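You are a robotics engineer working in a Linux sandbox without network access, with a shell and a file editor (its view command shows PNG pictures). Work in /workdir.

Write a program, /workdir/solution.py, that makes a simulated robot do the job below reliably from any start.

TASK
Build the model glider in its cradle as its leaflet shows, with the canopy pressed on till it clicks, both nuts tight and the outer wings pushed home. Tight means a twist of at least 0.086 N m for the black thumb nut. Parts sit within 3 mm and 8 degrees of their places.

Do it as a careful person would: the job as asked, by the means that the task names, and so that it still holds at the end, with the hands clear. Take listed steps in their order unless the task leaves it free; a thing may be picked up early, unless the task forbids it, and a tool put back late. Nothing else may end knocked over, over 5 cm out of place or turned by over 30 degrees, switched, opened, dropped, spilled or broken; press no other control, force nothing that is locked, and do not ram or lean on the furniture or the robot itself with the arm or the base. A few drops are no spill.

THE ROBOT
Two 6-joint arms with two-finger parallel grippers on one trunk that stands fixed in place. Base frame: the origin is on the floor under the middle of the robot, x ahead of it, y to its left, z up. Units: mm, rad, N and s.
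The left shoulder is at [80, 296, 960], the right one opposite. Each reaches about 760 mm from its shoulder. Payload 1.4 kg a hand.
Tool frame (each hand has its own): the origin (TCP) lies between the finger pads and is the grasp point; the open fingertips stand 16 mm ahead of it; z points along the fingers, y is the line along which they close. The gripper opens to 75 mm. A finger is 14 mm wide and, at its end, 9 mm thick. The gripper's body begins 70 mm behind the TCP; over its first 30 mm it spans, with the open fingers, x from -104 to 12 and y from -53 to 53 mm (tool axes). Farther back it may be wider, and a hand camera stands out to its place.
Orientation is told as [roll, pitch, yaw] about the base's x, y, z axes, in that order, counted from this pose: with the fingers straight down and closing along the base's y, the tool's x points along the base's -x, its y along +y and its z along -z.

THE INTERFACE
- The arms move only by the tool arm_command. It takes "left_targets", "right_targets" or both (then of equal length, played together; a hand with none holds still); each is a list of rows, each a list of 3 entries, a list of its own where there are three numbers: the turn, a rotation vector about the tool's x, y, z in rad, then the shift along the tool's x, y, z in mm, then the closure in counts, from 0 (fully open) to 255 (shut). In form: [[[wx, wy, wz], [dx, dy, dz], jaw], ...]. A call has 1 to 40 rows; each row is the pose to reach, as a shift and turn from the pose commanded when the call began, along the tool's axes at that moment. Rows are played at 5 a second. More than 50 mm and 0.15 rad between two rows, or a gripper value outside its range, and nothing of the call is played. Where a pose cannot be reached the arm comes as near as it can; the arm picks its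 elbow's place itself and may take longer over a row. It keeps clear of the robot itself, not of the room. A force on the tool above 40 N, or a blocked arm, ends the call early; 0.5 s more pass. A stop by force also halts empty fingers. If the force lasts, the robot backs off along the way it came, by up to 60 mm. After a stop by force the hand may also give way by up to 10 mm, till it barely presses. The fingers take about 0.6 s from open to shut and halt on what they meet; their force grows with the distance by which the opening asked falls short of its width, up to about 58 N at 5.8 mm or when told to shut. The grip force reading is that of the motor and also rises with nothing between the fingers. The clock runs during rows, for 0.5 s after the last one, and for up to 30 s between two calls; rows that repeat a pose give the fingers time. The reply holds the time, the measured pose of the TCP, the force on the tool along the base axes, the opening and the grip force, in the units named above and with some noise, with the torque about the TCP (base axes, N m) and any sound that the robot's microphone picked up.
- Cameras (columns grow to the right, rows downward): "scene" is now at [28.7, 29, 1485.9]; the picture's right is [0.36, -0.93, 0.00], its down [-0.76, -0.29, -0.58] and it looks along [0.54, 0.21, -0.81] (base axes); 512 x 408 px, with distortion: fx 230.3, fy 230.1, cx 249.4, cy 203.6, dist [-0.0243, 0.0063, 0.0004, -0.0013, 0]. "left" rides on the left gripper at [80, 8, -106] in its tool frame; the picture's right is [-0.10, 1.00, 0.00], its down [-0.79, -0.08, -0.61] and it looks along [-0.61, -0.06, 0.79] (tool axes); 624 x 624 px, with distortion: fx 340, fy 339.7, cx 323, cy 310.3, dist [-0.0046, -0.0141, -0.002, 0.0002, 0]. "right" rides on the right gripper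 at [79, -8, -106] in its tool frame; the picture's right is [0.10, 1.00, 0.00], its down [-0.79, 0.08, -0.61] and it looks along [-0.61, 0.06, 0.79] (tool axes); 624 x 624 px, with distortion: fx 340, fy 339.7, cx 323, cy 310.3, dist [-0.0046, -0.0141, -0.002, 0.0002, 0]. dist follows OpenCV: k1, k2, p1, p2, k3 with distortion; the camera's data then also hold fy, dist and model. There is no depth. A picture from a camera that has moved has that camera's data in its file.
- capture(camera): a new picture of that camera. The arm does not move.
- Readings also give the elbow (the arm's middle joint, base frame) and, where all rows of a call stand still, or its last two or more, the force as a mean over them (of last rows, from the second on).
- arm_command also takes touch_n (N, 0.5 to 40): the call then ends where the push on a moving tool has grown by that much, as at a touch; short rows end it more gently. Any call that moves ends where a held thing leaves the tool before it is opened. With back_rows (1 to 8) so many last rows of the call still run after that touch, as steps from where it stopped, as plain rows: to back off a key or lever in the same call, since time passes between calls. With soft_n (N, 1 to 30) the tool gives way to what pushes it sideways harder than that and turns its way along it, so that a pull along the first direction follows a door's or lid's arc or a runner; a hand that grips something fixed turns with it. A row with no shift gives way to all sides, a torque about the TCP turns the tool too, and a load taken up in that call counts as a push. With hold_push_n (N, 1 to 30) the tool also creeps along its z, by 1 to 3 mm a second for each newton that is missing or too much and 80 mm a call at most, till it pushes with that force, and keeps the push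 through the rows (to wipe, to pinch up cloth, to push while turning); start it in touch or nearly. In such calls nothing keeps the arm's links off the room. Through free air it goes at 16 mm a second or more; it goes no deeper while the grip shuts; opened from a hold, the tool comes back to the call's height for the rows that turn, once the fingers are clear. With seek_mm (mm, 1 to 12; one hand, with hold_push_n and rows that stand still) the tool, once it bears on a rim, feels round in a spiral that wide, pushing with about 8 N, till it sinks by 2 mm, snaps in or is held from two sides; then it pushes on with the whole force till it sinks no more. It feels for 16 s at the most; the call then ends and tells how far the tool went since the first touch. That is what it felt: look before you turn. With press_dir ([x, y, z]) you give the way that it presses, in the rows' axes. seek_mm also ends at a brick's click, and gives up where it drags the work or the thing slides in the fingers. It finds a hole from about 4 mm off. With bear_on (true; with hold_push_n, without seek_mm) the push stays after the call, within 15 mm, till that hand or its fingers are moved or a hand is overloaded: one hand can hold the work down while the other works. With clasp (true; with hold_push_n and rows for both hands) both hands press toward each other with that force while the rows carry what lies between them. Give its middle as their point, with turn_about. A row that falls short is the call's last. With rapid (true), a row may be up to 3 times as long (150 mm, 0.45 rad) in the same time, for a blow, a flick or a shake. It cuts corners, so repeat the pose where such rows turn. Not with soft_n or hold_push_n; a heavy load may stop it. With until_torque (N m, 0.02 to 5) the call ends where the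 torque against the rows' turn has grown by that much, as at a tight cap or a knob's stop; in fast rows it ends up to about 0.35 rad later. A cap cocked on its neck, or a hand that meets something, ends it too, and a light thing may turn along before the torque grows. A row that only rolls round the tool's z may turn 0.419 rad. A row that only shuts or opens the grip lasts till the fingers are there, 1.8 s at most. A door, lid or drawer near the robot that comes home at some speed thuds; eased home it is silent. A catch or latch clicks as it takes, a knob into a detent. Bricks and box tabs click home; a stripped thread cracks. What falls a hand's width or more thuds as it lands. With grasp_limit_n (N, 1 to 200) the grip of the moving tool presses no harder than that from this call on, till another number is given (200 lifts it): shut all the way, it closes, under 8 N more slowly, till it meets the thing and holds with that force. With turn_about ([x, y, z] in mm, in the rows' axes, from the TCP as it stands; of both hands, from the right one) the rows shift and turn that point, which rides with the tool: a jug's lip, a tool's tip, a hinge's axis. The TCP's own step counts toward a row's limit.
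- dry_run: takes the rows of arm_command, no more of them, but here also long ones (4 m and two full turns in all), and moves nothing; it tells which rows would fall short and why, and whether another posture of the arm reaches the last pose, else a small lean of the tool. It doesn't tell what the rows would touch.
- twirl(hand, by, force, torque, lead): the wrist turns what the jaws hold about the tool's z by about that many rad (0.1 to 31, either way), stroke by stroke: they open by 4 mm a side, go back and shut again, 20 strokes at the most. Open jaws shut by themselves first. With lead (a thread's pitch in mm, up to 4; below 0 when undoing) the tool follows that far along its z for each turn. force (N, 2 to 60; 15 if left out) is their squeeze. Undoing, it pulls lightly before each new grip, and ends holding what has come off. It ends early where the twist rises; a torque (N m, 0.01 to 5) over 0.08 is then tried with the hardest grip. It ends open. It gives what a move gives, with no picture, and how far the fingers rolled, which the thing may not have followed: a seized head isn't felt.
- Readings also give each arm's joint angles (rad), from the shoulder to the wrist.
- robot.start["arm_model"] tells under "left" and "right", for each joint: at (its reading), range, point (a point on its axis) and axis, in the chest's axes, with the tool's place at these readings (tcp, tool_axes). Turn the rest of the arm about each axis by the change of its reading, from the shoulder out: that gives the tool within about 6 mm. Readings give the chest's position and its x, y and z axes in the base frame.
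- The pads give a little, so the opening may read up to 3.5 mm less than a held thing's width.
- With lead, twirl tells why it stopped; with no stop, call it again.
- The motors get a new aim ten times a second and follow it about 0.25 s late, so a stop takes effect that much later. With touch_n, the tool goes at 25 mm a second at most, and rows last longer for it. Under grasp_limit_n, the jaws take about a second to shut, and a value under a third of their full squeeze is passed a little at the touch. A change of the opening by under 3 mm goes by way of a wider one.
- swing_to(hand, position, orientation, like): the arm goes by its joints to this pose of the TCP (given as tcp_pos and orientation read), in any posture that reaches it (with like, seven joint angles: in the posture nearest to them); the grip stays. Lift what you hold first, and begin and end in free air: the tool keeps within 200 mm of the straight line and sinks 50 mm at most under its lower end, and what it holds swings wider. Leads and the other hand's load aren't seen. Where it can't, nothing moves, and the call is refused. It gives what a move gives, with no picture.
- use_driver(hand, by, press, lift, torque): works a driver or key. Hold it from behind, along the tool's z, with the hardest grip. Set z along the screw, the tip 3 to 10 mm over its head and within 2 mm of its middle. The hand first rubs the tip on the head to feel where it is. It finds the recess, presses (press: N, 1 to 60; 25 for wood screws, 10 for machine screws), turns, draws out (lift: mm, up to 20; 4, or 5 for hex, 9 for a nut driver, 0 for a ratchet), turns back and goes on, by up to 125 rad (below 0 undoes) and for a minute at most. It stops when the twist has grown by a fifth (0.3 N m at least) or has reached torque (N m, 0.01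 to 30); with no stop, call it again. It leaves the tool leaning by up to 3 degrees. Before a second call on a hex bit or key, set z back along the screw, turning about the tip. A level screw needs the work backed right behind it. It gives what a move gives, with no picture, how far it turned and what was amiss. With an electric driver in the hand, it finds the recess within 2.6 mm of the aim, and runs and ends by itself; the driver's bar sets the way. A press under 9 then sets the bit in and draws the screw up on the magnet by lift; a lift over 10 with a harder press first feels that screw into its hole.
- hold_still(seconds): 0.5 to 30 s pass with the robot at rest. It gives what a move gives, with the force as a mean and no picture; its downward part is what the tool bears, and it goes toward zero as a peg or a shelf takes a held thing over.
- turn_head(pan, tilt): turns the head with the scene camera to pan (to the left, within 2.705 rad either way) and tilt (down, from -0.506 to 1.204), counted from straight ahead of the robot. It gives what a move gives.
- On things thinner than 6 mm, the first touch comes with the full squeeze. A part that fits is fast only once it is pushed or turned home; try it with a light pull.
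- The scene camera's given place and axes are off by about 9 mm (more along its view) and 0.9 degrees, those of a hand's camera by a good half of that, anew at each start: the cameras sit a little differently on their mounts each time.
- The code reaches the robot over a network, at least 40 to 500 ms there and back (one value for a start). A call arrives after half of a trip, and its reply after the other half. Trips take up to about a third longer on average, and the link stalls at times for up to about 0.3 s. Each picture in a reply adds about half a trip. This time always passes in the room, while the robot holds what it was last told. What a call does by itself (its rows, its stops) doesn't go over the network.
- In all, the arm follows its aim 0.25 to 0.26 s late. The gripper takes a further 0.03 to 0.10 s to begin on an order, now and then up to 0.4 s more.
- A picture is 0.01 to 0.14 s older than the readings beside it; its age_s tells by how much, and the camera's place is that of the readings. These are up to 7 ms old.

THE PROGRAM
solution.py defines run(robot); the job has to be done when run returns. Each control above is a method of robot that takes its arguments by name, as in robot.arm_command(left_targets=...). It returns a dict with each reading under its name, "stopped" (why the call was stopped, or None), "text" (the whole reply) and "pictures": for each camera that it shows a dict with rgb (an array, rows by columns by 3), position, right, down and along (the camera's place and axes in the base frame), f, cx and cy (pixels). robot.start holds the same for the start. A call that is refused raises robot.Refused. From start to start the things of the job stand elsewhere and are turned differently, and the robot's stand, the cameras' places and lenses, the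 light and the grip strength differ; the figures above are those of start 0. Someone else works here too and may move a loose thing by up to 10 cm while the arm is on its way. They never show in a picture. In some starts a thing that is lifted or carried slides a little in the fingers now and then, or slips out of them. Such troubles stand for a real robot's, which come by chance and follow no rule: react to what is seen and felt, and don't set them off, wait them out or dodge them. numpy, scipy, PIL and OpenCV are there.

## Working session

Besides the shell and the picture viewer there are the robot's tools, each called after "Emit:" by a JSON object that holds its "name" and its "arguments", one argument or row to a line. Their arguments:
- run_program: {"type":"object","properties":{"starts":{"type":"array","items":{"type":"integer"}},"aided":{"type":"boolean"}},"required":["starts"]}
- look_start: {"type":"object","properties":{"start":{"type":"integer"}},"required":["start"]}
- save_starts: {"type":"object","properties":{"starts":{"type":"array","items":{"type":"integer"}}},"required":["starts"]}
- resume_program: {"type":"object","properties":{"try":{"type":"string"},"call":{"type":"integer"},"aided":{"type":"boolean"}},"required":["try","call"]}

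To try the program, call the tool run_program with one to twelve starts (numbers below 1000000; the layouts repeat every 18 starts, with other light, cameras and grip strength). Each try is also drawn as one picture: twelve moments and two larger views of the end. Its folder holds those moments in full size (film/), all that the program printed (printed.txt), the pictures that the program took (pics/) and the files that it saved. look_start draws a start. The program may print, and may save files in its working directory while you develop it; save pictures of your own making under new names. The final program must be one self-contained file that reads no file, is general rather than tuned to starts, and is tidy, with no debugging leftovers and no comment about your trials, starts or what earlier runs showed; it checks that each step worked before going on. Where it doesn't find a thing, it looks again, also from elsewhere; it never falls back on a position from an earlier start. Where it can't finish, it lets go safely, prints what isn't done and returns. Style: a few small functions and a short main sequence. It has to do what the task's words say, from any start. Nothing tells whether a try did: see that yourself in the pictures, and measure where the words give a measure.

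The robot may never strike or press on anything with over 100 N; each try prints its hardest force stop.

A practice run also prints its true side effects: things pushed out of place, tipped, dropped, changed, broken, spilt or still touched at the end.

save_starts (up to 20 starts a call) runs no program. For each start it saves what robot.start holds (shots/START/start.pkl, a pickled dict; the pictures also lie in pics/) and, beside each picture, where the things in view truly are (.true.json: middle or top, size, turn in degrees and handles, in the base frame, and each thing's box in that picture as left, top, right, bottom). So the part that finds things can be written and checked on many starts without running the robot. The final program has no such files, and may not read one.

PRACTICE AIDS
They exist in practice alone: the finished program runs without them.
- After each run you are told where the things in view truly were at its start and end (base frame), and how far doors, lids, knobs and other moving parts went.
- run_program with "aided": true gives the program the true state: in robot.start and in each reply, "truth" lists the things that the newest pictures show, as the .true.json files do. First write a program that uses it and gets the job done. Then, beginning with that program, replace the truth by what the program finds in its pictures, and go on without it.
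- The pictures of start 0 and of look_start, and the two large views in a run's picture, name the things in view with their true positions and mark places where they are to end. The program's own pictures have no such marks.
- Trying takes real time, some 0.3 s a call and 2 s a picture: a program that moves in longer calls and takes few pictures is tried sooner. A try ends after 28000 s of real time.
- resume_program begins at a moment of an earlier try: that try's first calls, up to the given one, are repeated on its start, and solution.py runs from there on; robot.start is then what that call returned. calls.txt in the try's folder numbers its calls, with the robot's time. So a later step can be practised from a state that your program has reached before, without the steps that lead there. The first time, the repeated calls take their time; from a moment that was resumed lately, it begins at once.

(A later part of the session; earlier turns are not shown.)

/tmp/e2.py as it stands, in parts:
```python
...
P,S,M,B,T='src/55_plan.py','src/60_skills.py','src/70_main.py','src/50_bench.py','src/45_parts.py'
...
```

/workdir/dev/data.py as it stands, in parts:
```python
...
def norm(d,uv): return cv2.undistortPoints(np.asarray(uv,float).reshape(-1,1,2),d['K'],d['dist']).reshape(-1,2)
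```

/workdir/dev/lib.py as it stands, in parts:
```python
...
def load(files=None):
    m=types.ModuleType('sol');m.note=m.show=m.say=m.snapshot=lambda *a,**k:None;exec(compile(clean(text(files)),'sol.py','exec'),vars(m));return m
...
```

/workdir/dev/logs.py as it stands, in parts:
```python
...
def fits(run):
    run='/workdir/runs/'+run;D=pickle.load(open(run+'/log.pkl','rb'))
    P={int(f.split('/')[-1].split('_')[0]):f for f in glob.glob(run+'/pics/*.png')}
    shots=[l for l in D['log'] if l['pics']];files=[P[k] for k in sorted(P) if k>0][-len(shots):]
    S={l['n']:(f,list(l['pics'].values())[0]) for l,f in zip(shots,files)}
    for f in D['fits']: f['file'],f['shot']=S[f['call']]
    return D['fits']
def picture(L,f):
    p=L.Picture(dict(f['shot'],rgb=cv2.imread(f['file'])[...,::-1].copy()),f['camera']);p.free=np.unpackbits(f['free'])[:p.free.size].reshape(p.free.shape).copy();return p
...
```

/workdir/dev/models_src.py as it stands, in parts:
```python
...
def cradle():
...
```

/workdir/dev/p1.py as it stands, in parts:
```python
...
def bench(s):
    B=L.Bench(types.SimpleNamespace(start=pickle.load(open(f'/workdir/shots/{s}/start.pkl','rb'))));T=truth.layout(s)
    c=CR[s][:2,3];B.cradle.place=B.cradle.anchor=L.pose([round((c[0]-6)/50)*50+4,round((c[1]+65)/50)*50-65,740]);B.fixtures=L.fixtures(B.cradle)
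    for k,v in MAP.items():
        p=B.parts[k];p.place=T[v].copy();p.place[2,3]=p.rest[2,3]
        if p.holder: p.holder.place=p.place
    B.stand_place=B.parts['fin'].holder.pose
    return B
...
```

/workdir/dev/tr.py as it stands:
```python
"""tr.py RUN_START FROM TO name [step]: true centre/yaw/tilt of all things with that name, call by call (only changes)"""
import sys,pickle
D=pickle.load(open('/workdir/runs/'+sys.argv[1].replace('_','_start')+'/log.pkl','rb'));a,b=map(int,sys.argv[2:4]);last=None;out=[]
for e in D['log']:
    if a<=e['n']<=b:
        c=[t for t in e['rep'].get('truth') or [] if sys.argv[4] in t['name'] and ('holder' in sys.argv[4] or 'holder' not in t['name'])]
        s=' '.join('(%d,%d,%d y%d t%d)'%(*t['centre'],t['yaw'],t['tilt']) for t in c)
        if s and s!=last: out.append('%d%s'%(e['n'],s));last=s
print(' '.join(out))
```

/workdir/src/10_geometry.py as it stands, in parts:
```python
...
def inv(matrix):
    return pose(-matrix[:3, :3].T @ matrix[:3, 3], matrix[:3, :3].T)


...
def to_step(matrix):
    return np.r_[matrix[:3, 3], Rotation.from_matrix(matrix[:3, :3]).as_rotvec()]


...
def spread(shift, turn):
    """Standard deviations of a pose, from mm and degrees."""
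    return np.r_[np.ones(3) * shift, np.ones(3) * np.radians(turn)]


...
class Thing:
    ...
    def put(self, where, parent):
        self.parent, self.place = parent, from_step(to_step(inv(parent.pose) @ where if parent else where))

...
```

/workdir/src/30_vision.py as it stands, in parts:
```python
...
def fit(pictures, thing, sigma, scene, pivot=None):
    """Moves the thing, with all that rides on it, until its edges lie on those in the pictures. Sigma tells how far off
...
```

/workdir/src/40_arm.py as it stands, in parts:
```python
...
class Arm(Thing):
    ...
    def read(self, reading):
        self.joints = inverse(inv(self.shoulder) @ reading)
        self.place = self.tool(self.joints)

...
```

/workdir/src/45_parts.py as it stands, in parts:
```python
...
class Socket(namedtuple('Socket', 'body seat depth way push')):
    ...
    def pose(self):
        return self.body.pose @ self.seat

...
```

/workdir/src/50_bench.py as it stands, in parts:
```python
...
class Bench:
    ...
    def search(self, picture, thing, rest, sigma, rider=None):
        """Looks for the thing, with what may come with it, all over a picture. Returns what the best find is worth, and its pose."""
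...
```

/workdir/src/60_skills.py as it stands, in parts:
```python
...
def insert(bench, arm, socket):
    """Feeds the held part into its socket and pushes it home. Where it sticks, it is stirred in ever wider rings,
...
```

```bash
cd /workdir && export OMP_NUM_THREADS=1 && python3 dev/tr.py 029_131 780 1174 fuselage | cut -c1-500; python3 dev/tr.py 029_131 830 1174 'red outer' | cut -c1-1000; python3 dev/tr.py 029_131 830 1174 'blue fin' | cut -c1-400; awk '$1>=835 && $1<=940' runs/029_start131/notes.txt | grep -E "PLAN|PECK|TROUBLE|>>|shut|SEATED|open" | sed 's/ !!//' | cut -c1-118 | head -42
```

```text
780(469,81,797 y-90 t0) 792(469,81,798 y-90 t0) 794(469,80,798 y-90 t1) 798(468,80,798 y-90 t1) 800(468,80,798 y-90 t0) 802(468,80,797 y-90 t0) 810(468,80,798 y-90 t1) 812(468,80,798 y-90 t0) 813(468,80,797 y-90 t0) 839(468,80,798 y-90 t1) 841(468,80,797 y-90 t0) 843(468,81,798 y-90 t2) 845(468,81,798 y-90 t3) 848(468,80,797 y-90 t0) 859(468,81,798 y-90 t2) 861(468,80,798 y-90 t1) 863(468,81,798 y-90 t2) 865(468,81,798 y-90 t3) 871(468,81,798 y-90 t2) 873(468,81,798 y-90 t3) 874(468,80,797 y-90 
830(301,-63,793 y-94 t0) 831(437,-18,887 y-90 t7) 833(441,-85,858 y-90 t7) 834(440,-86,837 y-90 t7) 835(438,-80,832 y-90 t7) 837(440,-77,837 y-90 t7) 839(441,-74,836 y-90 t7) 841(439,-72,834 y-90 t7) 842(439,-72,835 y-90 t7) 843(439,-69,836 y-90 t7) 844(440,-69,836 y-90 t7) 845(439,-65,837 y-90 t7) 848(441,-99,842 y-90 t7) 849(440,-99,849 y-90 t7) 850(439,-98,869 y-90 t6) 851(438,-17,889 y-90 t7) 853(440,-84,860 y-90 t7) 854(440,-84,835 y-90 t7) 855(439,-81,835 y-90 t7) 857(439,-77,834 y-90 t7) 859(439,-73,832 y-90 t7) 861(437,-69,828 y-90 t7) 863(437,-64,828 y-90 t7) 865(437,-60,829 y-90 t7) 867(437,-54,828 y-90 t7) 869(435,-50,828 y-90 t7) 871(432,-45,822 y-90 t7) 873(432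,-45,824 y-90 t7) 874(434,-41,759 y-92 t10) 905(435,-41,760 y-92 t10) 906(432,-43,763 y-92 t10) 907(435,-41,788 y-92 t10) 909(437,-40,794 y-92 t10) 910(437,-39,815 y-92 t10) 911(435,-39,789 y-92 t9) 913(440,-42,760 y-92 t10) 914(436,-41,760 y-92 t10) 915(435,-41,760 y-92 t10) 916(434,-41,760 y-92 t10) 919(435,-41,760
830(637,80,824 y-90 t0) 839(637,80,825 y-90 t1) 841(637,80,824 y-90 t0) 843(637,81,825 y-90 t2) 845(637,82,825 y-90 t3) 848(637,80,824 y-90 t0) 859(637,82,825 y-90 t2) 861(637,81,825 y-90 t1) 863(637,81,825 y-90 t2) 865(637,82,825 y-90 t3) 871(637,81,825 y-91 t2) 873(637,82,825 y-91 t3) 874(637,80,824 y-91 t0) 875(637,80,825 y-91 t0) 901(637,80,824 y-91 t0) 902(637,81,825 y-90 t1) 903(637,81,825 y
836 PECK red wing [-1.0 -0.2 -1.8] st 0 left 29.5 
838 PECK red wing [1.0 0.4 3.5] st 0 left 27.7 
840 PECK red wing [1.2 0.3 2.2] st 0 left 25.4 
842 PECK red wing [-0.0 0.1 1.0] st 0 left 22.6 
844 PECK red wing [-0.6 0.4 3.4] st 0 left 19.7 
846 PECK red wing [-0.2 0.7 5.1] st 0 left 15.0 ASTRAY
856 PECK red wing [0.1 0.1 0.8] st 0 left 31.4 
858 PECK red wing [-0.1 0.0 0.1] st 0 left 27.2 
860 PECK red wing [-0.9 -0.2 -1.5] st 0 left 22.9 
862 PECK red wing [-2.1 -0.7 -5.4] st 0 left 19.1 
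864 PECK red wing [-2.2 -0.5 -3.8] st 0 left 13.6 
866 PECK red wing [-2.3 -0.4 -3.1] st 0 left 9.0 
868 PECK red wing [-3.4 -0.3 -2.6] st 0 left 3.8 
870 PECK red wing [-4.7 -0.3 -3.0] st 0 left -1.0 
872 PECK red wing [-7.1 -0.8 -7.2] st 0 left -6.4 ASTRAY
874 open l z825.6  lag [-0.7 0.9 -0.9] F [0 0 0] T [0.01 -0.02 -0.01] dj [1 -6 14 -12 1 2] w66.0
878 SEATED? red wing 0.00 [-0.0 0.0 -0.0 0.0 0.0 -0.0]
880 SEATED? red wing 0.00 [0.0 0.0 -0.0 0.0 0.0 -0.0]
882 SEATED? red wing 0.00 [0.0 0.0 0.0 0.0 -0.0 0.0]
884 SEATED? red wing 0.00 [0.0 0.0 0.0 0.0 -0.0 0.0]
884 TROUBLE red wing the red wing is not at its seat
885 SEATED? red wing 0.00 [0.0 0.0 0.0 0.0 -0.0 0.0]
887 SEATED? red wing 0.00 [-0.0 0.0 0.0 -0.0 0.0 -0.0]
889 SEATED? red wing 0.00 [0.0 0.0 0.0 0.0 -0.0 0.0]
891 SEATED? red wing 0.00 [0.0 0.0 0.0 0.0 -0.0 0.0]
894 PLAN red wing right 3.6 [0 -45 17 31 -31 86] 
905 shut 56.0 r z765.2 err [0.0 -0.2 1.1] rot [-0.1 -0.1 0.0] lag [-2.9 1.7 0.1] F [0 0 0] T [-0.04 -0.01 0.02] dj [4 
908 TROUBLE red wing the right arm has no clear way
920 open r z764.6  lag [-1.5 1.5 -0.1] F [-1 -1 0] T [0.00 0.00 -0.03] dj [4 -1 2 -3 2 -4] w65.7
924 PLAN red wing right 3.8 [-0 -66 14 27 -27 86] 
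936 shut 54.9 r z765.0 err [0.1 -0.5 1.3] rot [-0.0 0.1 0.0] lag [-1.5 0.7 0.2] F [0 0 0] T [-0.03 0.01 0.02] dj [3 -5
939 TROUBLE red wing the right arm has no clear way
```

```bash
cd /workdir && export OMP_NUM_THREADS=1 && python3 dev/tr.py 029_136 100 760 'blue fin' | cut -c1-700;  python3 dev/tr.py 029_136 100 760 'fin holder' | cut -c1-400; grep -E "STOPOVER" runs/029_start136/notes.txt | head -4; awk '$1>=683 && $1<=712' runs/029_start136/notes.txt | sed 's/ !!//' | cut -c1-135 | head -32
```

```text
100(559,215,782 y-90 t0) 300(559,220,783 y-90 t9) 697(565,220,785 y-88 t15) 698(565,223,785 y-90 t19) 699(565,223,785 y-90 t18) 708(592,232,752 y0 t88) 709(593,230,743 y-82 t90)
103(550,255,750 y-90 t0) 300(550,256,750 y-90 t0)
49 STOPOVER canopy left 2.3 [418.1 479.9 740.0 0.0 0.0 -1.6] !!
73 STOPOVER pod left 2.7 [393.8 257.5 740.0 0.0 0.0 0.8] !!
683   >> arm_command stopped in row 19 (left hand): the torque grew by the amount asked; the commanded pose is now the measured one | s
683 turned 0.04 1 l z827.9 err [-2.5 -8.6 0.8] rot [-0.4 -2.3 112.2] lag [0.0 0.0 0.0] F [-1 0 2] T [0.02 -0.04 -0.03] dj [0 0 0 0 0 0]
684 turned 6.12
688 open l z828.0  lag [1.7 0.4 2.3] F [0 -0 -1] T [0.00 0.00 0.02] dj [0 -0 -8 4 5 -0] w37.7
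689 lift l z834.0 err [-1.1 0.7 -1.9] rot [0.1 0.2 0.1] lag [2.4 -0.2 5.9] F [-1 0 -0] T [-0.01 -0.01 0.01] dj [-0 -5 -11 8 4 -1] w37.7
690 lift l z859.4 err [-0.0 1.1 1.4] rot [-0.1 0.0 -0.0] lag [1.2 -1.0 4.2] F [4 -1 0] T [0.03 0.03 0.08] dj [-3 -5 -5 2 7 1] w37.7
692 FIT cradle q0.68 at [394.9 141.8 739.1] [0.4 0.3 -0.4] moved [-0.3 1.6 -1.3] [0.4 0.3 0.0]
692 FIT fuselage q0.75 at [399.7 141.6 768.8] [0.1 0.3 -0.5] moved [0.0 -0.0 -0.0] [-0.2 0.0 -0.1]
692 FIT tailplane q0.81 at [582.0 140.2 799.5] [0.1 0.1 -1.1] moved [-0.1 0.2 0.1] [-0.0 -0.2 -0.1]
692 FIT cradle q0.67 at [395.0 141.7 739.0] [0.3 0.3 -0.4] moved [-0.3 1.6 -1.3] [0.3 0.3 0.1]
692 FIT fuselage q0.75 at [399.7 141.5 768.8] [0.1 0.3 -0.4] moved [0.0 -0.0 -0.0] [-0.2 -0.0 -0.1]
692 FIT tailplane q0.81 at [582.0 140.2 799.5] [0.1 0.1 -1.1] moved [-0.1 0.2 0.1] [0.0 -0.2 -0.1]
692 HEADING tailplane -0.7
693 FIT cradle q0.68 at [394.7 141.5 738.8] [0.3 0.1 -0.3] moved [-0.6 1.5 -1.3] [0.3 0.1 0.1]
693 FIT fuselage q0.76 at [399.8 141.3 768.6] [0.1 0.2 -0.4] moved [0.5 -0.1 -0.1] [-0.3 0.1 -0.2]
693 FIT tail nut q0.63 at [575.0 140.0 805.8] [-0.1 -0.3 -0.4] moved [-0.0 -0.0 0.5] [-0.1 -0.5 0.0]
693 SEATED? tail nut 0.63 [-0.0 -0.1 0.5 -0.1 -0.5 0.0]
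693 STATE tail nut t=1471 cpu=124
693 PLAN fin left 1.5 [1 -0 38 0 -40 0] 
695 FIT fin q0.70 at [538.4 226.9 758.1] [0.0 0.3 0.0] moved [0.9 1.7 -1.9] [0.0 0.3 0.9]
697 poise l z829.0 err [10.7 -2.3 14.8] rot [-0.5 -2.8 -0.3] lag [-12.7 2.6 -20.0] F [-1 1 3] T [0.01 0.03 -0.02] dj [-0 26 16 18 3 6] 
697 TROUBLE fin something is in the way of the left hand
698 open l z828.4  lag [-12.7 2.3 -19.4] F [-1 1 3] T [0.03 0.02 0.02] dj [-1 26 10 27 4 7] w28.8
699 lift l z828.5 err [-3.9 1.2 -7.9] rot [0.2 1.5 0.3] lag [1.1 -0.9 4.6] F [3 -1 -0] T [0.00 0.02 0.01] dj [-2 -10 3 -5 3 3] w28.8
700 lift l z859.4 err [0.3 0.8 1.0] rot [-0.1 0.0 -0.0] lag [0.5 -1.6 3.8] F [-2 -1 0] T [0.02 0.00 0.01] dj [-5 -7 -2 2 6 2] w28.8
701 PLAN fin left 1.8 [7 -0 52 0 -35 0] 
703 FIT fin q0.70 at [538.1 227.3 758.0] [0.1 -0.2 0.0] moved [-0.5 0.4 -2.0] [0.1 -0.2 0.0]
705 poise l z827.6 err [0.1 0.4 0.1] rot [-0.3 0.2 -0.2] lag [-1.9 -0.0 -5.2] F [-2 0 0] T [-0.02 -0.02 0.01] dj [-3 7 10 -10 8 3] w17.
706 FIT fin q0.69 at [538.4 226.9 758.0] [-0.1 0.4 -0.1] moved [0.5 -0.3 -2.0] [-0.1 0.4 -0.1]
708 poise l z807.9 err [-0.4 0.9 -1.6] rot [-0.0 0.3 -0.0] lag [-1.5 -0.6 -3.4] F [3 -1 0] T [-0.02 0.02 0.01] dj [-2 4 8 -8 2 2] w14.5
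709 poise l z807.4 err [-0.9 0.4 -2.1] rot [-0.1 0.3 -0.1] lag [-0.9 -0.7 -1.8] F [-1 -0 1] T [-0.02 0.07 -0.04] dj [-3 1 7 -8 6 3] w14
710 poise l z808.5 err [0.1 -0.1 -1.1] rot [-0.2 0.1 -0.2] lag [-1.3 -0.5 -1.5] F [0 -0 -0] T [-0.01 -0.01 -0.01] dj [-5 -0 7 -5 11 5] 
```

```bash
cd /workdir && export OMP_NUM_THREADS=1 && cat >> dev/logs.py <<'E'
def scene(L,f,B):
    """sets the bench's things to the logged scene; parts near their seats ride on their bodies"""
    S=f['scene'];B.cradle.place=B.cradle.anchor=S['cradle']
    for p in B.parts.values():
        p.parent=None;p.place=S.get(p.name)
        if p.holder: p.holder.place=S.get(p.holder.name)
        if p.place is not None and p.body.place is not None and (p.body is B.cradle or p.body.parent):
            if np.linalg.norm((p.place-p.body.pose@p.seat)[:3,3])<(7 if 'nut' in p.name else 3): p.put(p.place,p.body);p.anchor=p.place
    return B
def truths(run):
    D=pickle.load(open('/workdir/runs/'+run+'/log.pkl','rb'));return {e['n']:{t['name']:t for t in e['rep'].get('truth') or []} for e in D['log']}
E
cat > /tmp/t5.py <<'E'
import sys; sys.path.insert(0,'/workdir/dev')
import p1,logs,numpy as np,time
L=p1.L;B=p1.bench(0)
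for run in sys.argv[1:]:
    run=run.replace('_','_start');T=logs.truths(run);out=[];seen=set()
    for f in logs.fits(run):
        if f['name']!='fuselage' or f['call'] in seen: continue
        logs.scene(L,f,B);F=B.parts['fuselage']
        if F.parent is None or not B.parts['battery'].parent: continue
        seen.add(f['call']);t=T[f['call']].get('white fuselage');tilt=t['tilt'] if t else -1
        if f['q']>0.72 and tilt<2: continue
        P=logs.picture(L,f);F.place=F.seat;q0=L.fit([P],F,L.spread((.5,.5,.3),(.6,.15,.3)),B.things,F.pose)
        F.place=F.seat;q=L.fit([P],F,L.spread((3,1.5,2),(4,3.5,.7)),B.things,F.pose@L.pose((-30,0,0)))
        o=L.to_step(L.inv(F.seat)@F.place)
        out.append('%d t%d %.2f>%.2f z%.1f r%.1f p%.1f'%(f['call'],tilt,q0,q,o[2],o[3]*57,o[4]*57))
    print(run,len(seen),' | '.join(out[:9]))
E
python3 /tmp/t5.py 029_127 029_131 029_126 029_128 029_129 029_130 029_133 029_134 028_112
```

```text
029_start127 11 267 t6 0.60>0.60 z0.9 r-0.2 p-0.8 | 281 t6 0.55>0.83 z5.5 r-1.5 p-5.4 | 327 t6 0.41>0.73 z4.0 r-2.6 p-4.3 | 350 t6 0.43>0.44 z-1.5 r-2.3 p0.8 | 379 t6 0.44>0.45 z0.8 r-0.1 p-0.4 | 448 t99 0.00>0.00 z0.0 r0.0 p0.0 | 450 t99 0.11>0.12 z-0.3 r-1.7 p0.1 | 452 t99 0.09>0.17 z2.0 r4.5 p-0.2 | 454 t99 0.13>0.18 z0.1 r-3.2 p-0.4
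029_start131 36 298 t0 0.70>0.71 z0.5 r0.8 p0.2 | 316 t0 0.42>0.43 z0.7 r-2.9 p0.2 | 326 t0 0.64>0.64 z-0.1 r0.3 p-0.1 | 340 t0 0.62>0.62 z-0.2 r-0.0 p-0.1 | 366 t0 0.61>0.64 z-1.3 r0.6 p-0.4 | 400 t0 0.69>0.70 z0.2 r-0.1 p0.1 | 514 t0 0.65>0.68 z0.0 r0.9 p0.2 | 515 t0 0.69>0.70 z0.2 r0.3 p-0.0 | 561 t0 0.72>0.72 z-0.5 r-0.1 p-0.1
029_start126 34 342 t0 0.43>0.43 z-0.3 r0.3 p-0.1 | 351 t0 0.54>0.56 z0.7 r-0.2 p0.2 | 352 t0 0.70>0.72 z0.7 r0.0 p0.1 | 393 t0 0.72>0.72 z-0.1 r-0.1 p-0.1 | 407 t0 0.69>0.70 z0.0 r0.4 p-0.0 | 428 t0 0.72>0.72 z-0.2 r0.3 p-0.1 | 522 t0 0.67>0.67 z0.1 r-0.0 p0.0 | 541 t0 0.69>0.69 z-0.4 r0.1 p-0.0 | 546 t0 0.57>0.58 z0.8 r0.1 p0.2
029_start128 28 246 t0 0.72>0.73 z-0.4 r1.0 p-0.2 | 262 t0 0.42>0.42 z0.5 r0.1 p0.1 | 271 t0 0.54>0.55 z0.6 r-0.3 p0.2 | 272 t0 0.65>0.66 z0.4 r-0.8 p0.0 | 335 t0 0.70>0.70 z-0.1 r-0.1 p0.0 | 361 t0 0.67>0.67 z0.6 r-0.3 p0.1 | 466 t0 0.62>0.62 z0.1 r-0.4 p0.6 | 467 t0 0.63>0.64 z0.2 r-0.2 p0.4 | 485 t0 0.67>0.68 z0.3 r-0.2 p0.0
029_start129 29 250 t0 0.69>0.69 z0.7 r-0.2 p0.4 | 299 t0 0.23>0.32 z-0.7 r0.6 p0.1 | 309 t0 0.46>0.48 z-0.5 r-2.3 p-0.5 | 310 t0 0.68>0.69 z-0.1 r0.1 p-0.1 | 325 t0 0.69>0.69 z0.0 r0.2 p0.0 | 351 t0 0.61>0.60 z0.3 r-0.2 p0.1 | 369 t0 0.70>0.69 z0.3 r0.2 p0.0 | 496 t0 0.71>0.71 z0.1 r0.3 p0.0 | 565 t0 0.62>0.62 z0.0 r-0.0 p-0.0
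029_start130 31 328 t0 0.24>0.35 z1.7 r-0.2 p0.3 | 337 t0 0.53>0.54 z0.5 r0.3 p0.0 | 338 t0 0.69>0.69 z0.2 r-0.5 p-0.0 | 353 t0 0.62>0.63 z-0.3 r-0.5 p-0.0 | 355 t0 0.57>0.58 z0.4 r-0.2 p0.0 | 357 t0 0.57>0.57 z-0.6 r-0.1 p-0.1 | 359 t0 0.56>0.53 z0.1 r0.0 p-0.0 | 419 t0 0.72>0.72 z0.1 r0.5 p-0.0 | 580 t0 0.72>0.73 z0.5 r0.3 p0.2
029_start133 28 278 t0 0.72>0.69 z0.2 r0.3 p0.0 | 293 t0 0.68>0.69 z0.4 r0.5 p0.1 | 317 t0 0.45>0.44 z0.1 r-1.0 p0.0 | 326 t0 0.48>0.49 z-0.7 r0.1 p-0.4 | 327 t0 0.64>0.68 z0.4 r0.2 p0.1 | 385 t0 0.70>0.70 z0.3 r0.1 p0.1 | 412 t0 0.71>0.72 z0.6 r0.2 p0.1 | 558 t0 0.68>0.70 z0.9 r-0.3 p0.4 | 605 t0 0.72>0.71 z1.2 r0.3 p0.3
029_start134 41 158 t0 0.60>0.62 z-0.2 r0.7 p-0.1 | 204 t0 0.67>0.67 z-0.0 r-0.2 p0.1 | 220 t0 0.70>0.71 z1.1 r0.9 p0.7 | 242 t0 0.61>0.65 z1.1 r0.1 p0.3 | 244 t0 0.66>0.65 z1.1 r0.4 p0.3 | 262 t0 0.63>0.64 z-0.1 r0.1 p-0.1 | 276 t0 0.38>0.38 z0.4 r-0.4 p0.1 | 285 t0 0.43>0.43 z-0.5 r-1.2 p-0.6 | 286 t0 0.58>0.60 z-0.3 r-0.2 p-0.1
028_start112 31 334 t0 0.33>0.31 z0.8 r-1.0 p0.3 | 343 t0 0.52>0.52 z-0.6 r-1.8 p-0.3 | 344 t0 0.67>0.68 z-0.1 r-1.1 p0.1 | 363 t0 0.69>0.69 z-0.0 r0.2 p0.0 | 387 t0 0.58>0.57 z-0.1 r0.4 p0.0 | 403 t0 0.67>0.67 z0.2 r0.5 p-0.1 | 562 t0 0.63>0.64 z0.2 r-0.1 p0.5 | 573 t0 0.62>0.63 z0.4 r0.2 p0.3 | 575 t0 0.71>0.73 z0.7 r-0.7 p0.1
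```

```bash
cd /workdir && export OMP_NUM_THREADS=1 && cat > /tmp/t6.py <<'E'
import sys,glob; sys.path.insert(0,'/workdir/dev')
import logs
for d in sorted(glob.glob('/workdir/runs/02[89]_start*')):
    run=d.split('/')[-1];T=logs.truths(run);out=[];last=0
    for n,t in T.items():
        f=t.get('blue fin')
        if f and f['centre'][2]<786 and abs(f['tilt']-last)>2.5: out.append('%d:t%d'%(n,f['tilt']));last=f['tilt']
    if out: print(run[2:],' '.join(out[:8]))
E
python3 /tmp/t6.py; grep -E "PLAN|STOPOVER|WRENCH|STATE" runs/029_start136/notes.txt | head -12 | cut -c1-100; python3 - <<'E'
import sys; sys.path.insert(0,'/workdir/dev')
import logs
T=logs.truths('029_start136');print([n for n in T if 'blue fin' in T[n] and n<305][-14:])
E
```

```text
8_start110 942:t3 1043:t0 1098:t7
8_start123 85:t10 87:t1
8_start124 276:t3 310:t0
9_start131 1127:t86
9_start136 300:t9 697:t15 698:t19 708:t88
49 STATE surveyed t=237 cpu=44
49 STOPOVER canopy left 2.3 [418.1 479.9 740.0 0.0 0.0 -1.6] !!
73 STOPOVER pod left 2.7 [393.8 257.5 740.0 0.0 0.0 0.8] !!
98 PLAN fuselage right 1.4 [14 0 30 0 -35 0]  !!
139 STATE fuselage t=394 cpu=56
139 PLAN battery left 1.5 [2 -0 33 16 -0 178]  !!
182 STATE battery t=466 cpu=60
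182 PLAN weight left 2.3 [0 0 32 0 0 149]  !!
220 STATE weight t=526 cpu=65
220 PLAN canopy left 2.4 [9 -0 19 0 5 0]  !!
258 STATE canopy t=585 cpu=69
258 PLAN tailplane left 4.4 [-0 5 18 -20 -20 -88] askew 0.60 !!
[291, 292, 293, 294, 295, 296, 297, 298, 299, 300, 301, 302, 303, 304]
```

```bash
cd /workdir && export OMP_NUM_THREADS=1; awk '$1>=288 && $1<=312' runs/029_start136/notes.txt | grep -v "FIT cradle\|FIT fusel" | sed 's/ !!//' | cut -c1-125 | head -24; python3 dev/tr.py 029_136 280 330 'orange tail' | cut -c1-600; diff -rq src old/src_029
```

```text
288 open l z818.8  lag [-0.2 0.8 -1.1] F [-2 1 -0] T [0.03 -0.02 -0.01] dj [0 -5 14 -10 3 -0] w51.7
289 lift l z824.9 err [-1.7 0.8 -2.0] rot [0.1 0.4 0.1] lag [2.0 -0.1 4.2] F [-6 1 -0] T [0.00 -0.03 0.01] dj [0 -3 -10 3 2 -
290 lift l z848.8 err [-2.1 -0.4 -0.1] rot [0.0 0.1 -0.0] lag [2.4 0.6 4.1] F [1 0 -1] T [0.00 -0.01 -0.03] dj [2 6 -27 14 1 
292 FIT tailplane q0.94 at [582.4 143.1 803.7] [-11.5 -5.7 32.8] moved [0.0 -0.0 -0.1] [-0.1 0.0 -0.0]
292 TWIST 0.94 [-0 3 4 -11 -6 33]
292 POKE left 1.5 [-14 44 3 -10 -33 -32]
295 poise l z800.7 err [-0.3 0.2 -0.4] rot [0.1 -0.0 0.1] lag [-1.6 0.4 -4.5] F [1 -1 2] T [0.02 0.00 0.00] dj [1 8 4 -4 -3 -
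296 poked l z800.4 err [-2.7 0.5 -0.6] rot [0.2 0.4 0.1] lag [2.2 0.3 -2.2] F [-2 0 0] T [-0.01 0.00 0.04] dj [3 11 -12 0 -4 
298 lift l z805.3 err [-2.0 1.3 -1.8] rot [0.0 0.3 0.0] lag [2.3 -0.9 5.2] F [0 -1 -0] T [0.00 0.00 -0.06] dj [0 -6 -8 6 -3 -
299 lift l z828.6 err [-0.2 -0.3 -0.5] rot [-0.1 0.2 -0.2] lag [1.6 -0.4 5.8] F [1 -0 -1] T [0.03 0.03 -0.03] dj [-0 -10 -4 3
301 FIT tailplane q0.87 at [583.0 138.9 799.8] [0.2 -0.2 -1.8] moved [0.4 -0.0 -0.2] [-0.1 0.0 -0.2]
301 TWIST 0.88 [2 -1 -0 0 -1 -1]
302 FIT tailplane q0.87 at [582.3 138.8 800.2] [0.4 -0.1 -1.2] moved [0.4 -0.3 -0.1] [-0.2 -0.2 -0.5]
302 SEATED? tailplane 0.87 [0.4 -0.3 -0.1 -0.2 -0.3 -0.5]
302 STATE tailplane t=660 cpu=78
302 PLAN wing centre left 3.6 [0 -35 14 -20 -20 -88] 
304 FIT wing centre q0.87 at [419.3 8.2 758.1] [-0.2 0.1 16.0] moved [-0.9 -0.9 0.1] [-0.2 0.1 -0.9]
306 poise l z789.4 err [-0.6 -0.1 -0.9] rot [0.1 -0.1 0.3] lag [-0.9 1.4 -4.3] F [4 -1 0] T [0.06 0.01 0.00] dj [2 9 -0 1 -5 
307 FIT wing centre q0.76 at [419.3 8.6 758.5] [-0.3 0.1 16.1] moved [0.0 0.4 0.5] [-0.3 0.0 0.1]
309 poise l z772.4 err [-0.0 0.4 -0.3] rot [0.0 0.0 0.2] lag [-1.5 0.9 -4.7] F [1 0 1] T [-0.01 -0.01 0.00] dj [-0 8 3 -4 -1 
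310 shut 56.0 l z771.8 err [0.0 0.1 -0.9] rot [-0.1 -0.1 0.2] lag [-1.6 1.2 -4.1] F [1 -1 2] T [0.05 0.11 -0.01] dj [0 8 -0 2
311 lift l z774.8 err [-2.5 1.1 -5.0] rot [0.3 0.3 -0.1] lag [2.3 -1.1 6.3] F [-1 1 -0] T [-0.03 -0.03 -0.02] dj [2 -8 -11 11
312 lift l z799.6 err [-0.6 0.6 -2.2] rot [0.0 0.0 -0.1] lag [2.3 -1.1 7.6] F [-0 -1 -1] T [-0.01 -0.02 0.02] dj [1 -9 -14 14
280(594,136,820 y-55 t0) 281(593,135,818 y-55 t0) 283(593,135,815 y-55 t0) 285(593,135,812 y-55 t0) 287(593,135,813 y-55 t0) 288(593,135,809 y-57 t13) 296(594,130,806 y-92 t7) 297(594,130,805 y-91 t1) 298(594,130,805 y-91 t0)
```

```bash
cd /workdir && export OMP_NUM_THREADS=1 && awk '$1>=243 && $1<=258' runs/029_start127/notes.txt | grep -E "stir|trim|FIT weight|FIT cradle" | cut -c1-150; python3 dev/tr.py 029_127 243 264 'brass nose'; cat > /tmp/t7.py <<'E'
import sys,glob; sys.path.insert(0,'/workdir/dev')
import logs,re
for d in sorted(glob.glob('/workdir/runs/02[789]_start*')):
    run=d.split('/')[-1];T=logs.truths(run);N=open(d+'/notes.txt').read();out=[]
    for name in ('battery','weight','canopy','tailplane','wing centre','fin','pod'):
        pk=[int(m[1]) for m in re.finditer(r'(\d+) PECK '+name,N)]
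        t=[T[n]['white fuselage']['tilt'] for n in pk if 'white fuselage' in T[n] and T[n]['white fuselage']['centre'][2]>790]
        if t and max(t)>2.5: out.append('%s %d'%(name,max(t)))
    if out: print(run[2:],out,end=' ')
E
python3 /tmp/t7.py
```

```text
244 trim l z838.9 err [-0.7 1.0 -0.1] rot [0.1 0.1 -0.0] lag [1.1 -0.4 0.2] F [-0 1 -1] T [-0.01 -0.02 0.01] dj [1 2 -3 -1 -1 -1] w12.7
245 FIT weight q0.87 at [386.7 79.8 807.8] [-2.4 1.4 -90.6] moved [0.5 0.4 0.6] [0.2 2.4 0.0]
245 FIT cradle q0.80 at [451.1 78.4 740.7] [-0.3 0.3 -0.4] moved [-0.2 0.6 -0.5] [0.0 0.0 0.1]
246 stir l z835.5 err [1.1 -1.9 0.6] rot [0.2 0.0 -0.0] lag [0.1 1.7 -0.4] F [1 -1 1] T [0.02 0.01 0.01] dj [5 -5 9 -8 -3 -3] w12.7
247 FIT weight q0.86 at [388.7 77.8 804.3] [-0.5 0.1 -90.6] moved [0.5 0.4 0.7] [0.2 2.4 0.0]
247 FIT cradle q0.81 at [451.0 78.2 740.6] [-0.3 0.3 -0.4] moved [-0.3 0.4 -0.6] [0.0 0.0 0.1]
248 stir l z831.5 err [0.6 -1.1 0.0] rot [0.1 0.3 0.1] lag [0.5 0.8 0.2] F [-1 1 -0] T [0.00 -0.02 0.03] dj [2 -5 8 -9 0 -4] w12.7
249 FIT weight q0.81 at [388.4 78.1 800.3] [-0.1 -0.5 -90.4] moved [0.6 0.3 0.5] [0.2 1.5 -0.0]
249 FIT cradle q0.73 at [450.8 78.7 740.8] [-0.3 0.3 -0.4] moved [-0.5 0.9 -0.4] [0.0 0.0 0.1]
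250 stir l z827.5 err [0.4 -0.2 -0.2] rot [0.1 0.1 -0.0] lag [0.7 -0.1 0.4] F [-2 2 -1] T [-0.04 -0.03 0.00] dj [1 -1 -0 -2 -1 -1] w12.7
251 FIT weight q0.79 at [387.2 79.4 796.9] [-0.8 -0.9 -90.5] moved [0.8 -0.3 1.0] [-0.4 1.0 -0.0]
251 FIT cradle q0.77 at [451.0 78.5 740.5] [-0.3 0.3 -0.5] moved [-0.2 0.7 -0.6] [0.0 0.0 0.1]
252 stir l z823.7 err [-0.3 0.3 -0.1] rot [0.1 0.3 0.2] lag [1.5 -0.6 0.3] F [0 1 -1] T [-0.03 -0.04 0.01] dj [1 1 -2 -5 -0 -4] w12.7
253 FIT weight q0.62 at [386.7 79.8 792.1] [0.0 -0.1 -90.4] moved [0.6 0.1 0.5] [0.0 0.4 -0.0]
253 FIT weight q0.86 at [381.6 79.8 793.6] [-10.7 11.6 -89.9] moved [-1.6 -0.0 1.6] [0.7 14.6 -0.0]
253 FIT cradle q0.75 at [451.2 78.2 740.4] [-0.3 0.3 -0.5] moved [-0.1 0.3 -0.7] [0.0 0.0 0.0]
254 stir l z816.7 err [-1.5 0.8 -1.3] rot [0.2 0.8 -0.0] lag [2.6 -1.2 1.6] F [0 -1 -1] T [0.05 0.05 0.01] dj [-1 -3 1 -13 5 -2] w12.7
255 FIT weight q0.86 at [380.0 80.6 787.6] [-1.5 0.9 -90.6] moved [0.0 -0.0 -0.0] [0.0 0.5 -0.0]
255 FIT cradle q0.47 at [451.6 79.2 740.7] [-0.3 0.3 -0.5] moved [0.3 1.3 -0.5] [0.0 -0.0 0.0]
256 stir l z815.4 err [1.2 -1.4 3.5] rot [0.1 -0.1 0.1] lag [-0.1 1.1 -3.3] F [0 -0 2] T [0.07 0.10 0.06] dj [3 5 9 -16 -4 -4] w12.7
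257 FIT weight q0.82 at [381.6 78.7 786.4] [-0.7 -0.2 -90.5] moved [0.1 -0.0 0.0] [0.0 0.5 -0.0]
257 FIT cradle q0.46 at [451.4 78.3 740.2] [-0.3 0.2 -0.5] moved [0.2 0.4 -1.0] [0.0 -0.0 0.0]
258 stir l z815.5 err [0.3 0.1 4.8] rot [0.2 -0.2 0.1] lag [0.8 -0.4 -4.6] F [-1 1 1] T [0.04 0.04 0.00] dj [3 13 4 -19 -7 -3] w12.7
243(392,80,823 y131 t1) 244(392,81,819 y131 t1) 246(394,79,815 y131 t3) 248(393,79,812 y131 t3) 250(392,81,808 y131 t2) 252(392,81,804 y132 t1) 254(387,81,798 y130 t14) 256(389,80,797 y130 t16) 258(390,80,797 y130 t16) 260(390,79,797 y130 t16) 263(392,80,797 y130 t6)
7_start101 ['weight 9'] 8_start110 ['fin 3'] 8_start112 ['fin 6'] 9_start127 ['weight 9', 'canopy 6'] 9_start135 ['wing centre 3'] 
```

```bash
cd /workdir && export OMP_NUM_THREADS=1 && cat > dev/wide.py <<'E'
"""wide.py GLOB: accepted wide in-hand fits: tight q > wide q, tilt before/after/true, z step"""
import sys,glob; sys.path.insert(0,'/workdir/dev')
import logs,re,numpy as np,itertools
key={'weight':'brass nose weight','battery':'yellow flight battery','canopy':'blue canopy','fin':'blue fin','pod':'grey motor pod','fuselage':'white fuselage','tailplane':'orange tailplane','wing centre':'white wing centre','green wing':'green outer wing','red wing':'red outer wing','wing nut':'black thumb nut','tail nut':'black thumb nut'}
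tilt=lambda P:np.degrees(np.arccos(min(1,P[2,2])));R={}
for d in sorted(glob.glob('/workdir/runs/%s_start*'%sys.argv[1])):
    run=d.split('/')[-1];T=logs.truths(run);N=open(d+'/notes.txt').read();pk={int(m[1]):m[2] for m in re.finditer(r'(\d+) PECK .*left (\S+)',N)}
    for (at,name),g in itertools.groupby(logs.fits(run),lambda f:(f['at'],f['name'])):
        g=list(g)
        if name not in key or len(g)<2 or np.allclose(g[0]['pose'],g[1]['pose']) or g[0]['pose'][2,3]<765: continue
        a,b=g[0],max(g[1:],key=lambda f:f['q'])
        if b['q']>=max(a['q']+.18,.55):
            t=T[at].get(key[name]);tt=t['tilt'] if t and 'nut' not in name else -1
            ea,eb=abs(tilt(a['pose'])-tt),abs(tilt(b['pose'])-tt)
            R.setdefault(name,[]).append((run[9:],at,a['q'],b['q'],tilt(a['pose']),tilt(b['pose']),tt,pk.get(at,'-'),'nut' if tt<0 else 'BAD' if eb>ea+2.5 else 'good' if ea>eb+2.5 else 'same'))
for n,r in R.items():
    print(n,{k:sum(x[-1]==k for x in r) for k in ('good','same','BAD','nut')})
    for k in ('BAD','good','nut'):
        s=' | '.join('%s:%d %.2f>%.2f %d>%d t%d L%s'%x[:8] for x in r if x[-1]==k and (k!='nut' or x[5]>6))
        if s: print('   ',k,s[:420])
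E
python3 dev/wide.py 02[789]
```

```text
weight {'good': 4, 'same': 3, 'BAD': 14, 'nut': 0}
    BAD 101:190 0.45>0.69 0>5 t0 L- | 101:206 0.60>0.81 0>13 t4 L0.2 | 107:186 0.65>0.84 0>14 t2 L5.0 | 91:271 0.62>0.84 0>10 t1 L15.3 | 92:195 0.63>0.83 0>13 t1 L2.5 | 92:199 0.54>0.80 0>10 t4 L6.1 | 93:216 0.56>0.74 0>4 t1 L9.6 | 96:205 0.43>0.63 0>6 t2 L- | 98:211 0.60>0.79 0>6 t1 L3.7 | 98:362 0.58>0.78 0>12 t0 L2.2 | 98:529 0.59>0.78 1>6 t2 L4.2 | 98:566 0.55>0.81 2>12 t1 L3.9 | 119:189 0.52>0.71 0>5 t1 L- | 127:253 0.6
    good 92:197 0.70>0.89 0>11 t8 L4.6 | 98:303 0.54>0.80 1>9 t7 L- | 98:533 0.59>0.78 0>8 t7 L5.4 | 98:562 0.54>0.87 0>12 t8 L0.9
green wing {'good': 0, 'same': 1, 'BAD': 0, 'nut': 0}
fuselage {'good': 1, 'same': 5, 'BAD': 0, 'nut': 0}
    good 107:107 0.50>0.71 3>0 t0 L-0.1
wing nut {'good': 0, 'same': 0, 'BAD': 0, 'nut': 1}
battery {'good': 0, 'same': 1, 'BAD': 1, 'nut': 0}
    BAD 134:138 0.70>0.88 1>14 t2 L8.5
tail nut {'good': 0, 'same': 0, 'BAD': 0, 'nut': 2}
pod {'good': 3, 'same': 0, 'BAD': 1, 'nut': 0}
    BAD 93:966 0.52>0.73 1>5 t1 L1.6
    good 111:501 0.44>0.77 2>7 t8 L- | 112:967 0.43>0.78 1>5 t5 L- | 130:795 0.38>0.66 1>7 t6 L-
fin {'good': 0, 'same': 0, 'BAD': 1, 'nut': 0}
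    BAD 110:1061 0.61>0.82 0>7 t0 L-
canopy {'good': 0, 'same': 1, 'BAD': 0, 'nut': 0}
tailplane {'good': 0, 'same': 1, 'BAD': 0, 'nut': 0}
```

```bash
cd /workdir && export OMP_NUM_THREADS=1 && cat > dev/wz.py <<'E'
"""wz.py GLOB name: per insertion, the reading error of each stir before contact (trim first)"""
import sys,glob,re,numpy as np
A=[];show=len(sys.argv)>3
for d in sorted(glob.glob('/workdir/runs/%s_start*'%sys.argv[1])):
    cur=None;seqs=[]
    for l in open(d+'/notes.txt'):
        m=re.match(r'\d+ (trim|stir) (\w) z\S+ err \[(.*?)\]',l)
        if m:
            e=np.array(m[3].split(),float)
            if m[1]=='trim': cur=dict(e=[],arm=m[2],p=[]);seqs.append(cur)
            if cur: cur['e'].append(e)
        m=re.match(r'\d+ PECK (.*?) \[(.*?)\] st (\d) left (\S+)',l)
        if m and cur: cur['name']=m[1];cur['p'].append((np.array(m[2].split(),float),float(m[4]),'ASTRAY' in l))
    for s in seqs:
        if re.search(sys.argv[2],s.get('name','')) and len(s['e'])>2:
            A.append([s['e'][0],s['e'][1]+s['e'][0],s['e'][2]+s['e'][0]])
            if show: print(d[-3:],s['arm'],' '.join('%.0f:%.1f'%(p[1],p[0][2]) for p in s['p'][:9]),'AST' if s['p'][-1][2] else '',len(s['p']))
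A=np.array(A);print(sys.argv[2],len(A),'raw mean',A.mean(0).round(1).tolist(),'sd',A.std(0).round(1).tolist(),'corr01',[round(np.corrcoef(A[:,0,k],A[:,1,k])[0,1],2) for k in range(3)],'corr12',[round(np.corrcoef(A[:,2,k],A[:,1,k])[0,1],2) for k in range(3)])
E
python3 dev/wz.py 029 'red wing|green wing' 1; python3 dev/wz.py 02[789] 'red wing|green wing'; python3 dev/wz.py 02[789] 'battery|weight|canopy'; python3 dev/wz.py 02[789] 'centre|tailplane|fin|pod'
```

```text
126 l 35:-1.4 30:3.1 25:1.9 21:0.9 15:1.5 9:1.2 4:1.5 -0:1.0 -1:0.8  12
126 l 33:0.2 32:-1.1 31:1.4 28:-2.3 26:-1.3 25:-1.1 22:1.0 22:-0.2 18:0.1  21
128 r 30:-2.0 27:3.4 24:0.4 20:1.5 14:0.7 9:0.8 4:1.0 -1:0.7 -3:2.3  11
128 r 34:-0.9 31:-0.0 28:0.4 24:0.5 21:0.5 17:0.1 12:0.6 7:-0.2 3:0.3  12
129 l 33:-2.1 27:-0.1 23:-0.3 19:-1.3 13:-1.4 8:-0.9 4:-0.9 -1:-1.3 -1:-1.5  12
129 r 33:0.4 29:0.4 26:1.2 22:0.8 19:0.9 14:1.3 10:0.9 6:0.2 3:0.9  12
130 l 34:-1.1 31:0.1 27:1.6 24:0.2 23:-1.1 20:1.0 16:1.2 11:1.4 8:2.2  14
130 r 32:-0.2 28:0.5 22:1.1 17:2.8 12:2.7 6:3.9 1:0.1 -1:-0.3 -1:-0.4  10
131 l 36:-0.6 32:-1.5 30:0.4 27:-0.1 25:-1.8 22:1.3 20:1.2 16:1.1 11:-0.1  14
131 l 30:-1.8 28:3.5 25:2.2 23:1.0 20:3.4 15:5.1 AST 6
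131 l 31:0.8 27:0.1 23:-1.5 19:-5.4 14:-3.8 9:-3.1 4:-2.6 -1:-3.0 -6:-7.2 AST 9
132 l 32:-1.6 28:1.2 25:1.1 21:0.6 17:1.0 13:1.6 8:2.2 3:2.0 -2:0.9 AST 14
132 l 34:0.1 30:0.4 28:0.3 25:-0.6 22:-0.6 18:-1.3 16:-1.3 12:-0.6 10:-1.4  16
133 l 33:-1.1 29:-1.6 24:-1.0 21:-0.7 16:-0.6 10:-0.5 4:1.0 0:1.5 -4:4.0 AST 11
133 r 35:-0.2 32:1.3 30:-0.2 26:-0.1 23:-0.5 21:0.6 16:0.8 12:1.8 7:1.8  16
134 l 33:-1.2 27:3.8 21:-0.1 14:0.9 8:2.2 2:1.7 -3:1.1 -3:1.2 -6:5.3 AST 9
134 r 35:-2.3 31:-1.2 29:-0.4 26:-2.9 24:2.7 19:-0.4 15:-1.4 11:-0.1 7:-1.2  14
135 l 34:4.0 30:-1.0 29:-2.5 26:-1.2 24:-0.4 22:-1.5 21:-2.8 20:-1.6 17:-2.7  18
135 r 33:0.5 28:-0.7 25:-0.2 21:0.4 16:0.2 12:0.6 7:-0.1 2:0.2 -0:-0.6  13
137 l 33:-2.2 29:2.0 24:2.9 20:-0.8 16:0.2 10:-0.1 6:1.6 3:1.3 -2:0.9 AST 11
137 r 34:-1.7 31:0.5 26:0.3 23:0.3 20:0.5 16:0.8 10:1.8 8:2.2 3:1.8  14
red wing|green wing 21 raw mean [[0.3, 0.1, -0.3], [0.8, -0.0, 0.2], [0.5, -0.0, 0.1]] sd [[1.3, 0.9, 1.4], [1.2, 1.0, 1.4], [1.1, 1.0, 1.2]] corr01 [np.float64(0.83), np.float64(0.58), np.float64(0.45)] corr12 [np.float64(0.91), np.float64(0.67), np.float64(0.52)]
red wing|green wing 47 raw mean [[-0.4, 0.1, -0.4], [-0.2, 0.0, -0.2], [-0.5, 0.0, -0.4]] sd [[2.3, 1.3, 1.5], [2.3, 1.3, 1.4], [2.4, 1.2, 1.5]] corr01 [np.float64(0.93), np.float64(0.7), np.float64(0.31)] corr12 [np.float64(0.93), np.float64(0.8), np.float64(0.56)]
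battery|weight|canopy 109 raw mean [[-0.3, 0.6, -0.6], [-0.3, 0.6, -0.6], [-0.2, 0.6, -0.4]] sd [[0.7, 0.7, 1.1], [0.7, 0.8, 0.9], [0.8, 0.7, 1.0]] corr01 [np.float64(0.47), np.float64(0.58), np.float64(0.38)] corr12 [np.float64(0.46), np.float64(0.64), np.float64(0.44)]
centre|tailplane|fin|pod 146 raw mean [[-0.1, 0.3, 0.2], [0.0, 0.3, 0.2], [0.2, 0.4, 0.7]] sd [[1.3, 0.9, 1.8], [1.2, 0.9, 1.7], [1.4, 1.0, 1.9]] corr01 [np.float64(0.74), np.float64(0.54), np.float64(0.59)] corr12 [np.float64(0.76), np.float64(0.62), np.float64(0.62)]
```

```bash
cd /workdir && export OMP_NUM_THREADS=1 && cat > /tmp/t8.py <<'E'
import sys,re; sys.path.insert(0,'/workdir/dev')
import p1,logs,numpy as np,time
L=p1.L;B=p1.bench(0)
for run in sys.argv[1:]:
    run=run.replace('_','_start');T=logs.truths(run);N=open('/workdir/runs/'+run+'/notes.txt').read();out=[]
    pk={int(m[1]):(m[2],float(m[4]),m[5]) for m in re.finditer(r'(\d+) PECK (red wing|green wing) \[(.*?)\] st \d left (\S+) (\w*)',N)}
    for f in logs.fits(run):
        if f['name']!='cradle' or f['at'] not in pk: continue
        name,left,ast=pk[f['at']]
        if left>21: out.append('/') if out[-1:]!=['/'] else 0;continue
        logs.scene(L,f,B);F=B.parts['fuselage'];W=B.parts[name];W.put(f['scene'][name],None);C=B.parts['wing centre']
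        P=logs.picture(L,f);z0=(L.inv(C.pose@W.seat)@W.pose)[2,3]
        q=L.fit([P],F,L.spread((.4,.4,.4),(2.5,.15,.5)),B.things,F.pose);o=L.to_step(L.inv(C.pose@W.seat)@W.pose)
        out.append('%.0f:%.0f>%.1f%s'%(left,z0,o[2],'(L%.0f)A'%abs(o[1]) if ast else ''))
    print(run[9:],' '.join(out))
E
python3 /tmp/t8.py 029_131 029_130 029_132 029_133 029_134 029_135 029_137 029_128 | cut -c1-420
```

```text
131 / 20:1>0.6 16:1>0.5 11:-0>0.0 8:0>0.2 4:0>0.3 -1:-0>-0.1 -1:-0>-0.3 -2:-0>-0.3 / 20:2>0.2 15:4>1.1(L18)A / 19:-5>-5.9 14:-5>-6.0 9:-4>-6.1 4:-3>-3.8 -1:-3>-4.8 -6:-7>-8.6(L4)A
130 / 20:1>0.2 16:1>-0.0 11:1>-0.0 8:2>0.2 4:1>0.2 1:1>0.2 -2:-1>-0.7 -3:-0>-0.6 -4:1>-0.2 / 17:2>0.7 12:3>0.9 6:3>0.9 1:0>0.3 -1:-0>-0.1 -1:-0>-0.2 -1:-1>-0.2
132 / 17:1>0.2 13:2>0.3 8:2>0.2 3:2>0.3 -2:1>-0.3 -3:1>0.6 -3:-0>-1.1 -6:1>0.3 -6:2>0.5 -6:2>0.9(L2)A / 18:-1>-0.5 16:-1>-0.9 12:-1>-0.7 10:-1>-0.8 7:-2>-1.0 4:-1>-0.4 1:-1>-0.6 -0:-0>-0.5 -2:1>1.1 -2:1>1.2 -3:1>1.3
133 / 21:-1>-0.1 16:-1>0.0 10:-0>-0.1 4:1>0.6 0:2>0.6 -4:3>0.4 -4:3>0.4 -5:4>2.6(L5)A / 21:1>0.7 16:1>0.8 12:2>0.9 7:2>0.7 5:2>0.8 1:2>0.8 -0:0>0.2 -1:-0>-0.1 -2:0>-0.2 -2:1>0.4 -2:1>-0.0
134 / 21:-0>-0.3 14:1>0.6 8:2>0.7 2:2>0.5 -3:1>0.1 -3:1>-0.1 -6:5>5.8(L8)A / 19:-2>-0.4 15:-3>-0.3 11:-1>0.2 7:-3>-0.4 3:-1>0.0 -2:-2>-0.5 -4:-1>-0.9 -4:-1>-0.5 -4:-1>-0.8
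135 / 20:-2>-0.3 17:-3>-0.4 14:-3>-0.5 11:-2>-0.5 9:-3>-0.6 6:-2>-0.4 3:-2>-0.7 1:-2>-0.6 -1:-2>-0.7 -2:-1>-0.4 -2:-1>-0.6 / 16:0>0.2 12:1>0.5 7:-0>0.1 2:0>0.1 -0:-1>-0.3 -1:-0>-0.3 -2:0>-0.6 -2:0>-0.6 -1:-0>-0.7
137 / 20:-1>-0.8 16:0>0.0 10:-0>-0.1 6:2>0.1 3:1>0.0 -2:1>-0.2 -7:2>0.2 -7:2>0.2(L4)A / 20:1>0.4 16:1>0.6 10:2>0.6 8:2>0.7 3:2>0.7 -0:0>-0.0 -1:0>-0.1 -2:0>-0.4 -2:1>-0.0 -2:1>-0.3
128 / 20:1>1.2 14:1>0.9 9:0>0.5 4:1>0.8 -1:0>0.7 -3:2>1.3 -2:2>1.2 -4:5>3.1 / 17:0>0.2 12:1>0.4 7:-0>-0.1 3:0>0.3 -0:0>0.2 -1:-1>-0.4 -1:-1>-0.4
```

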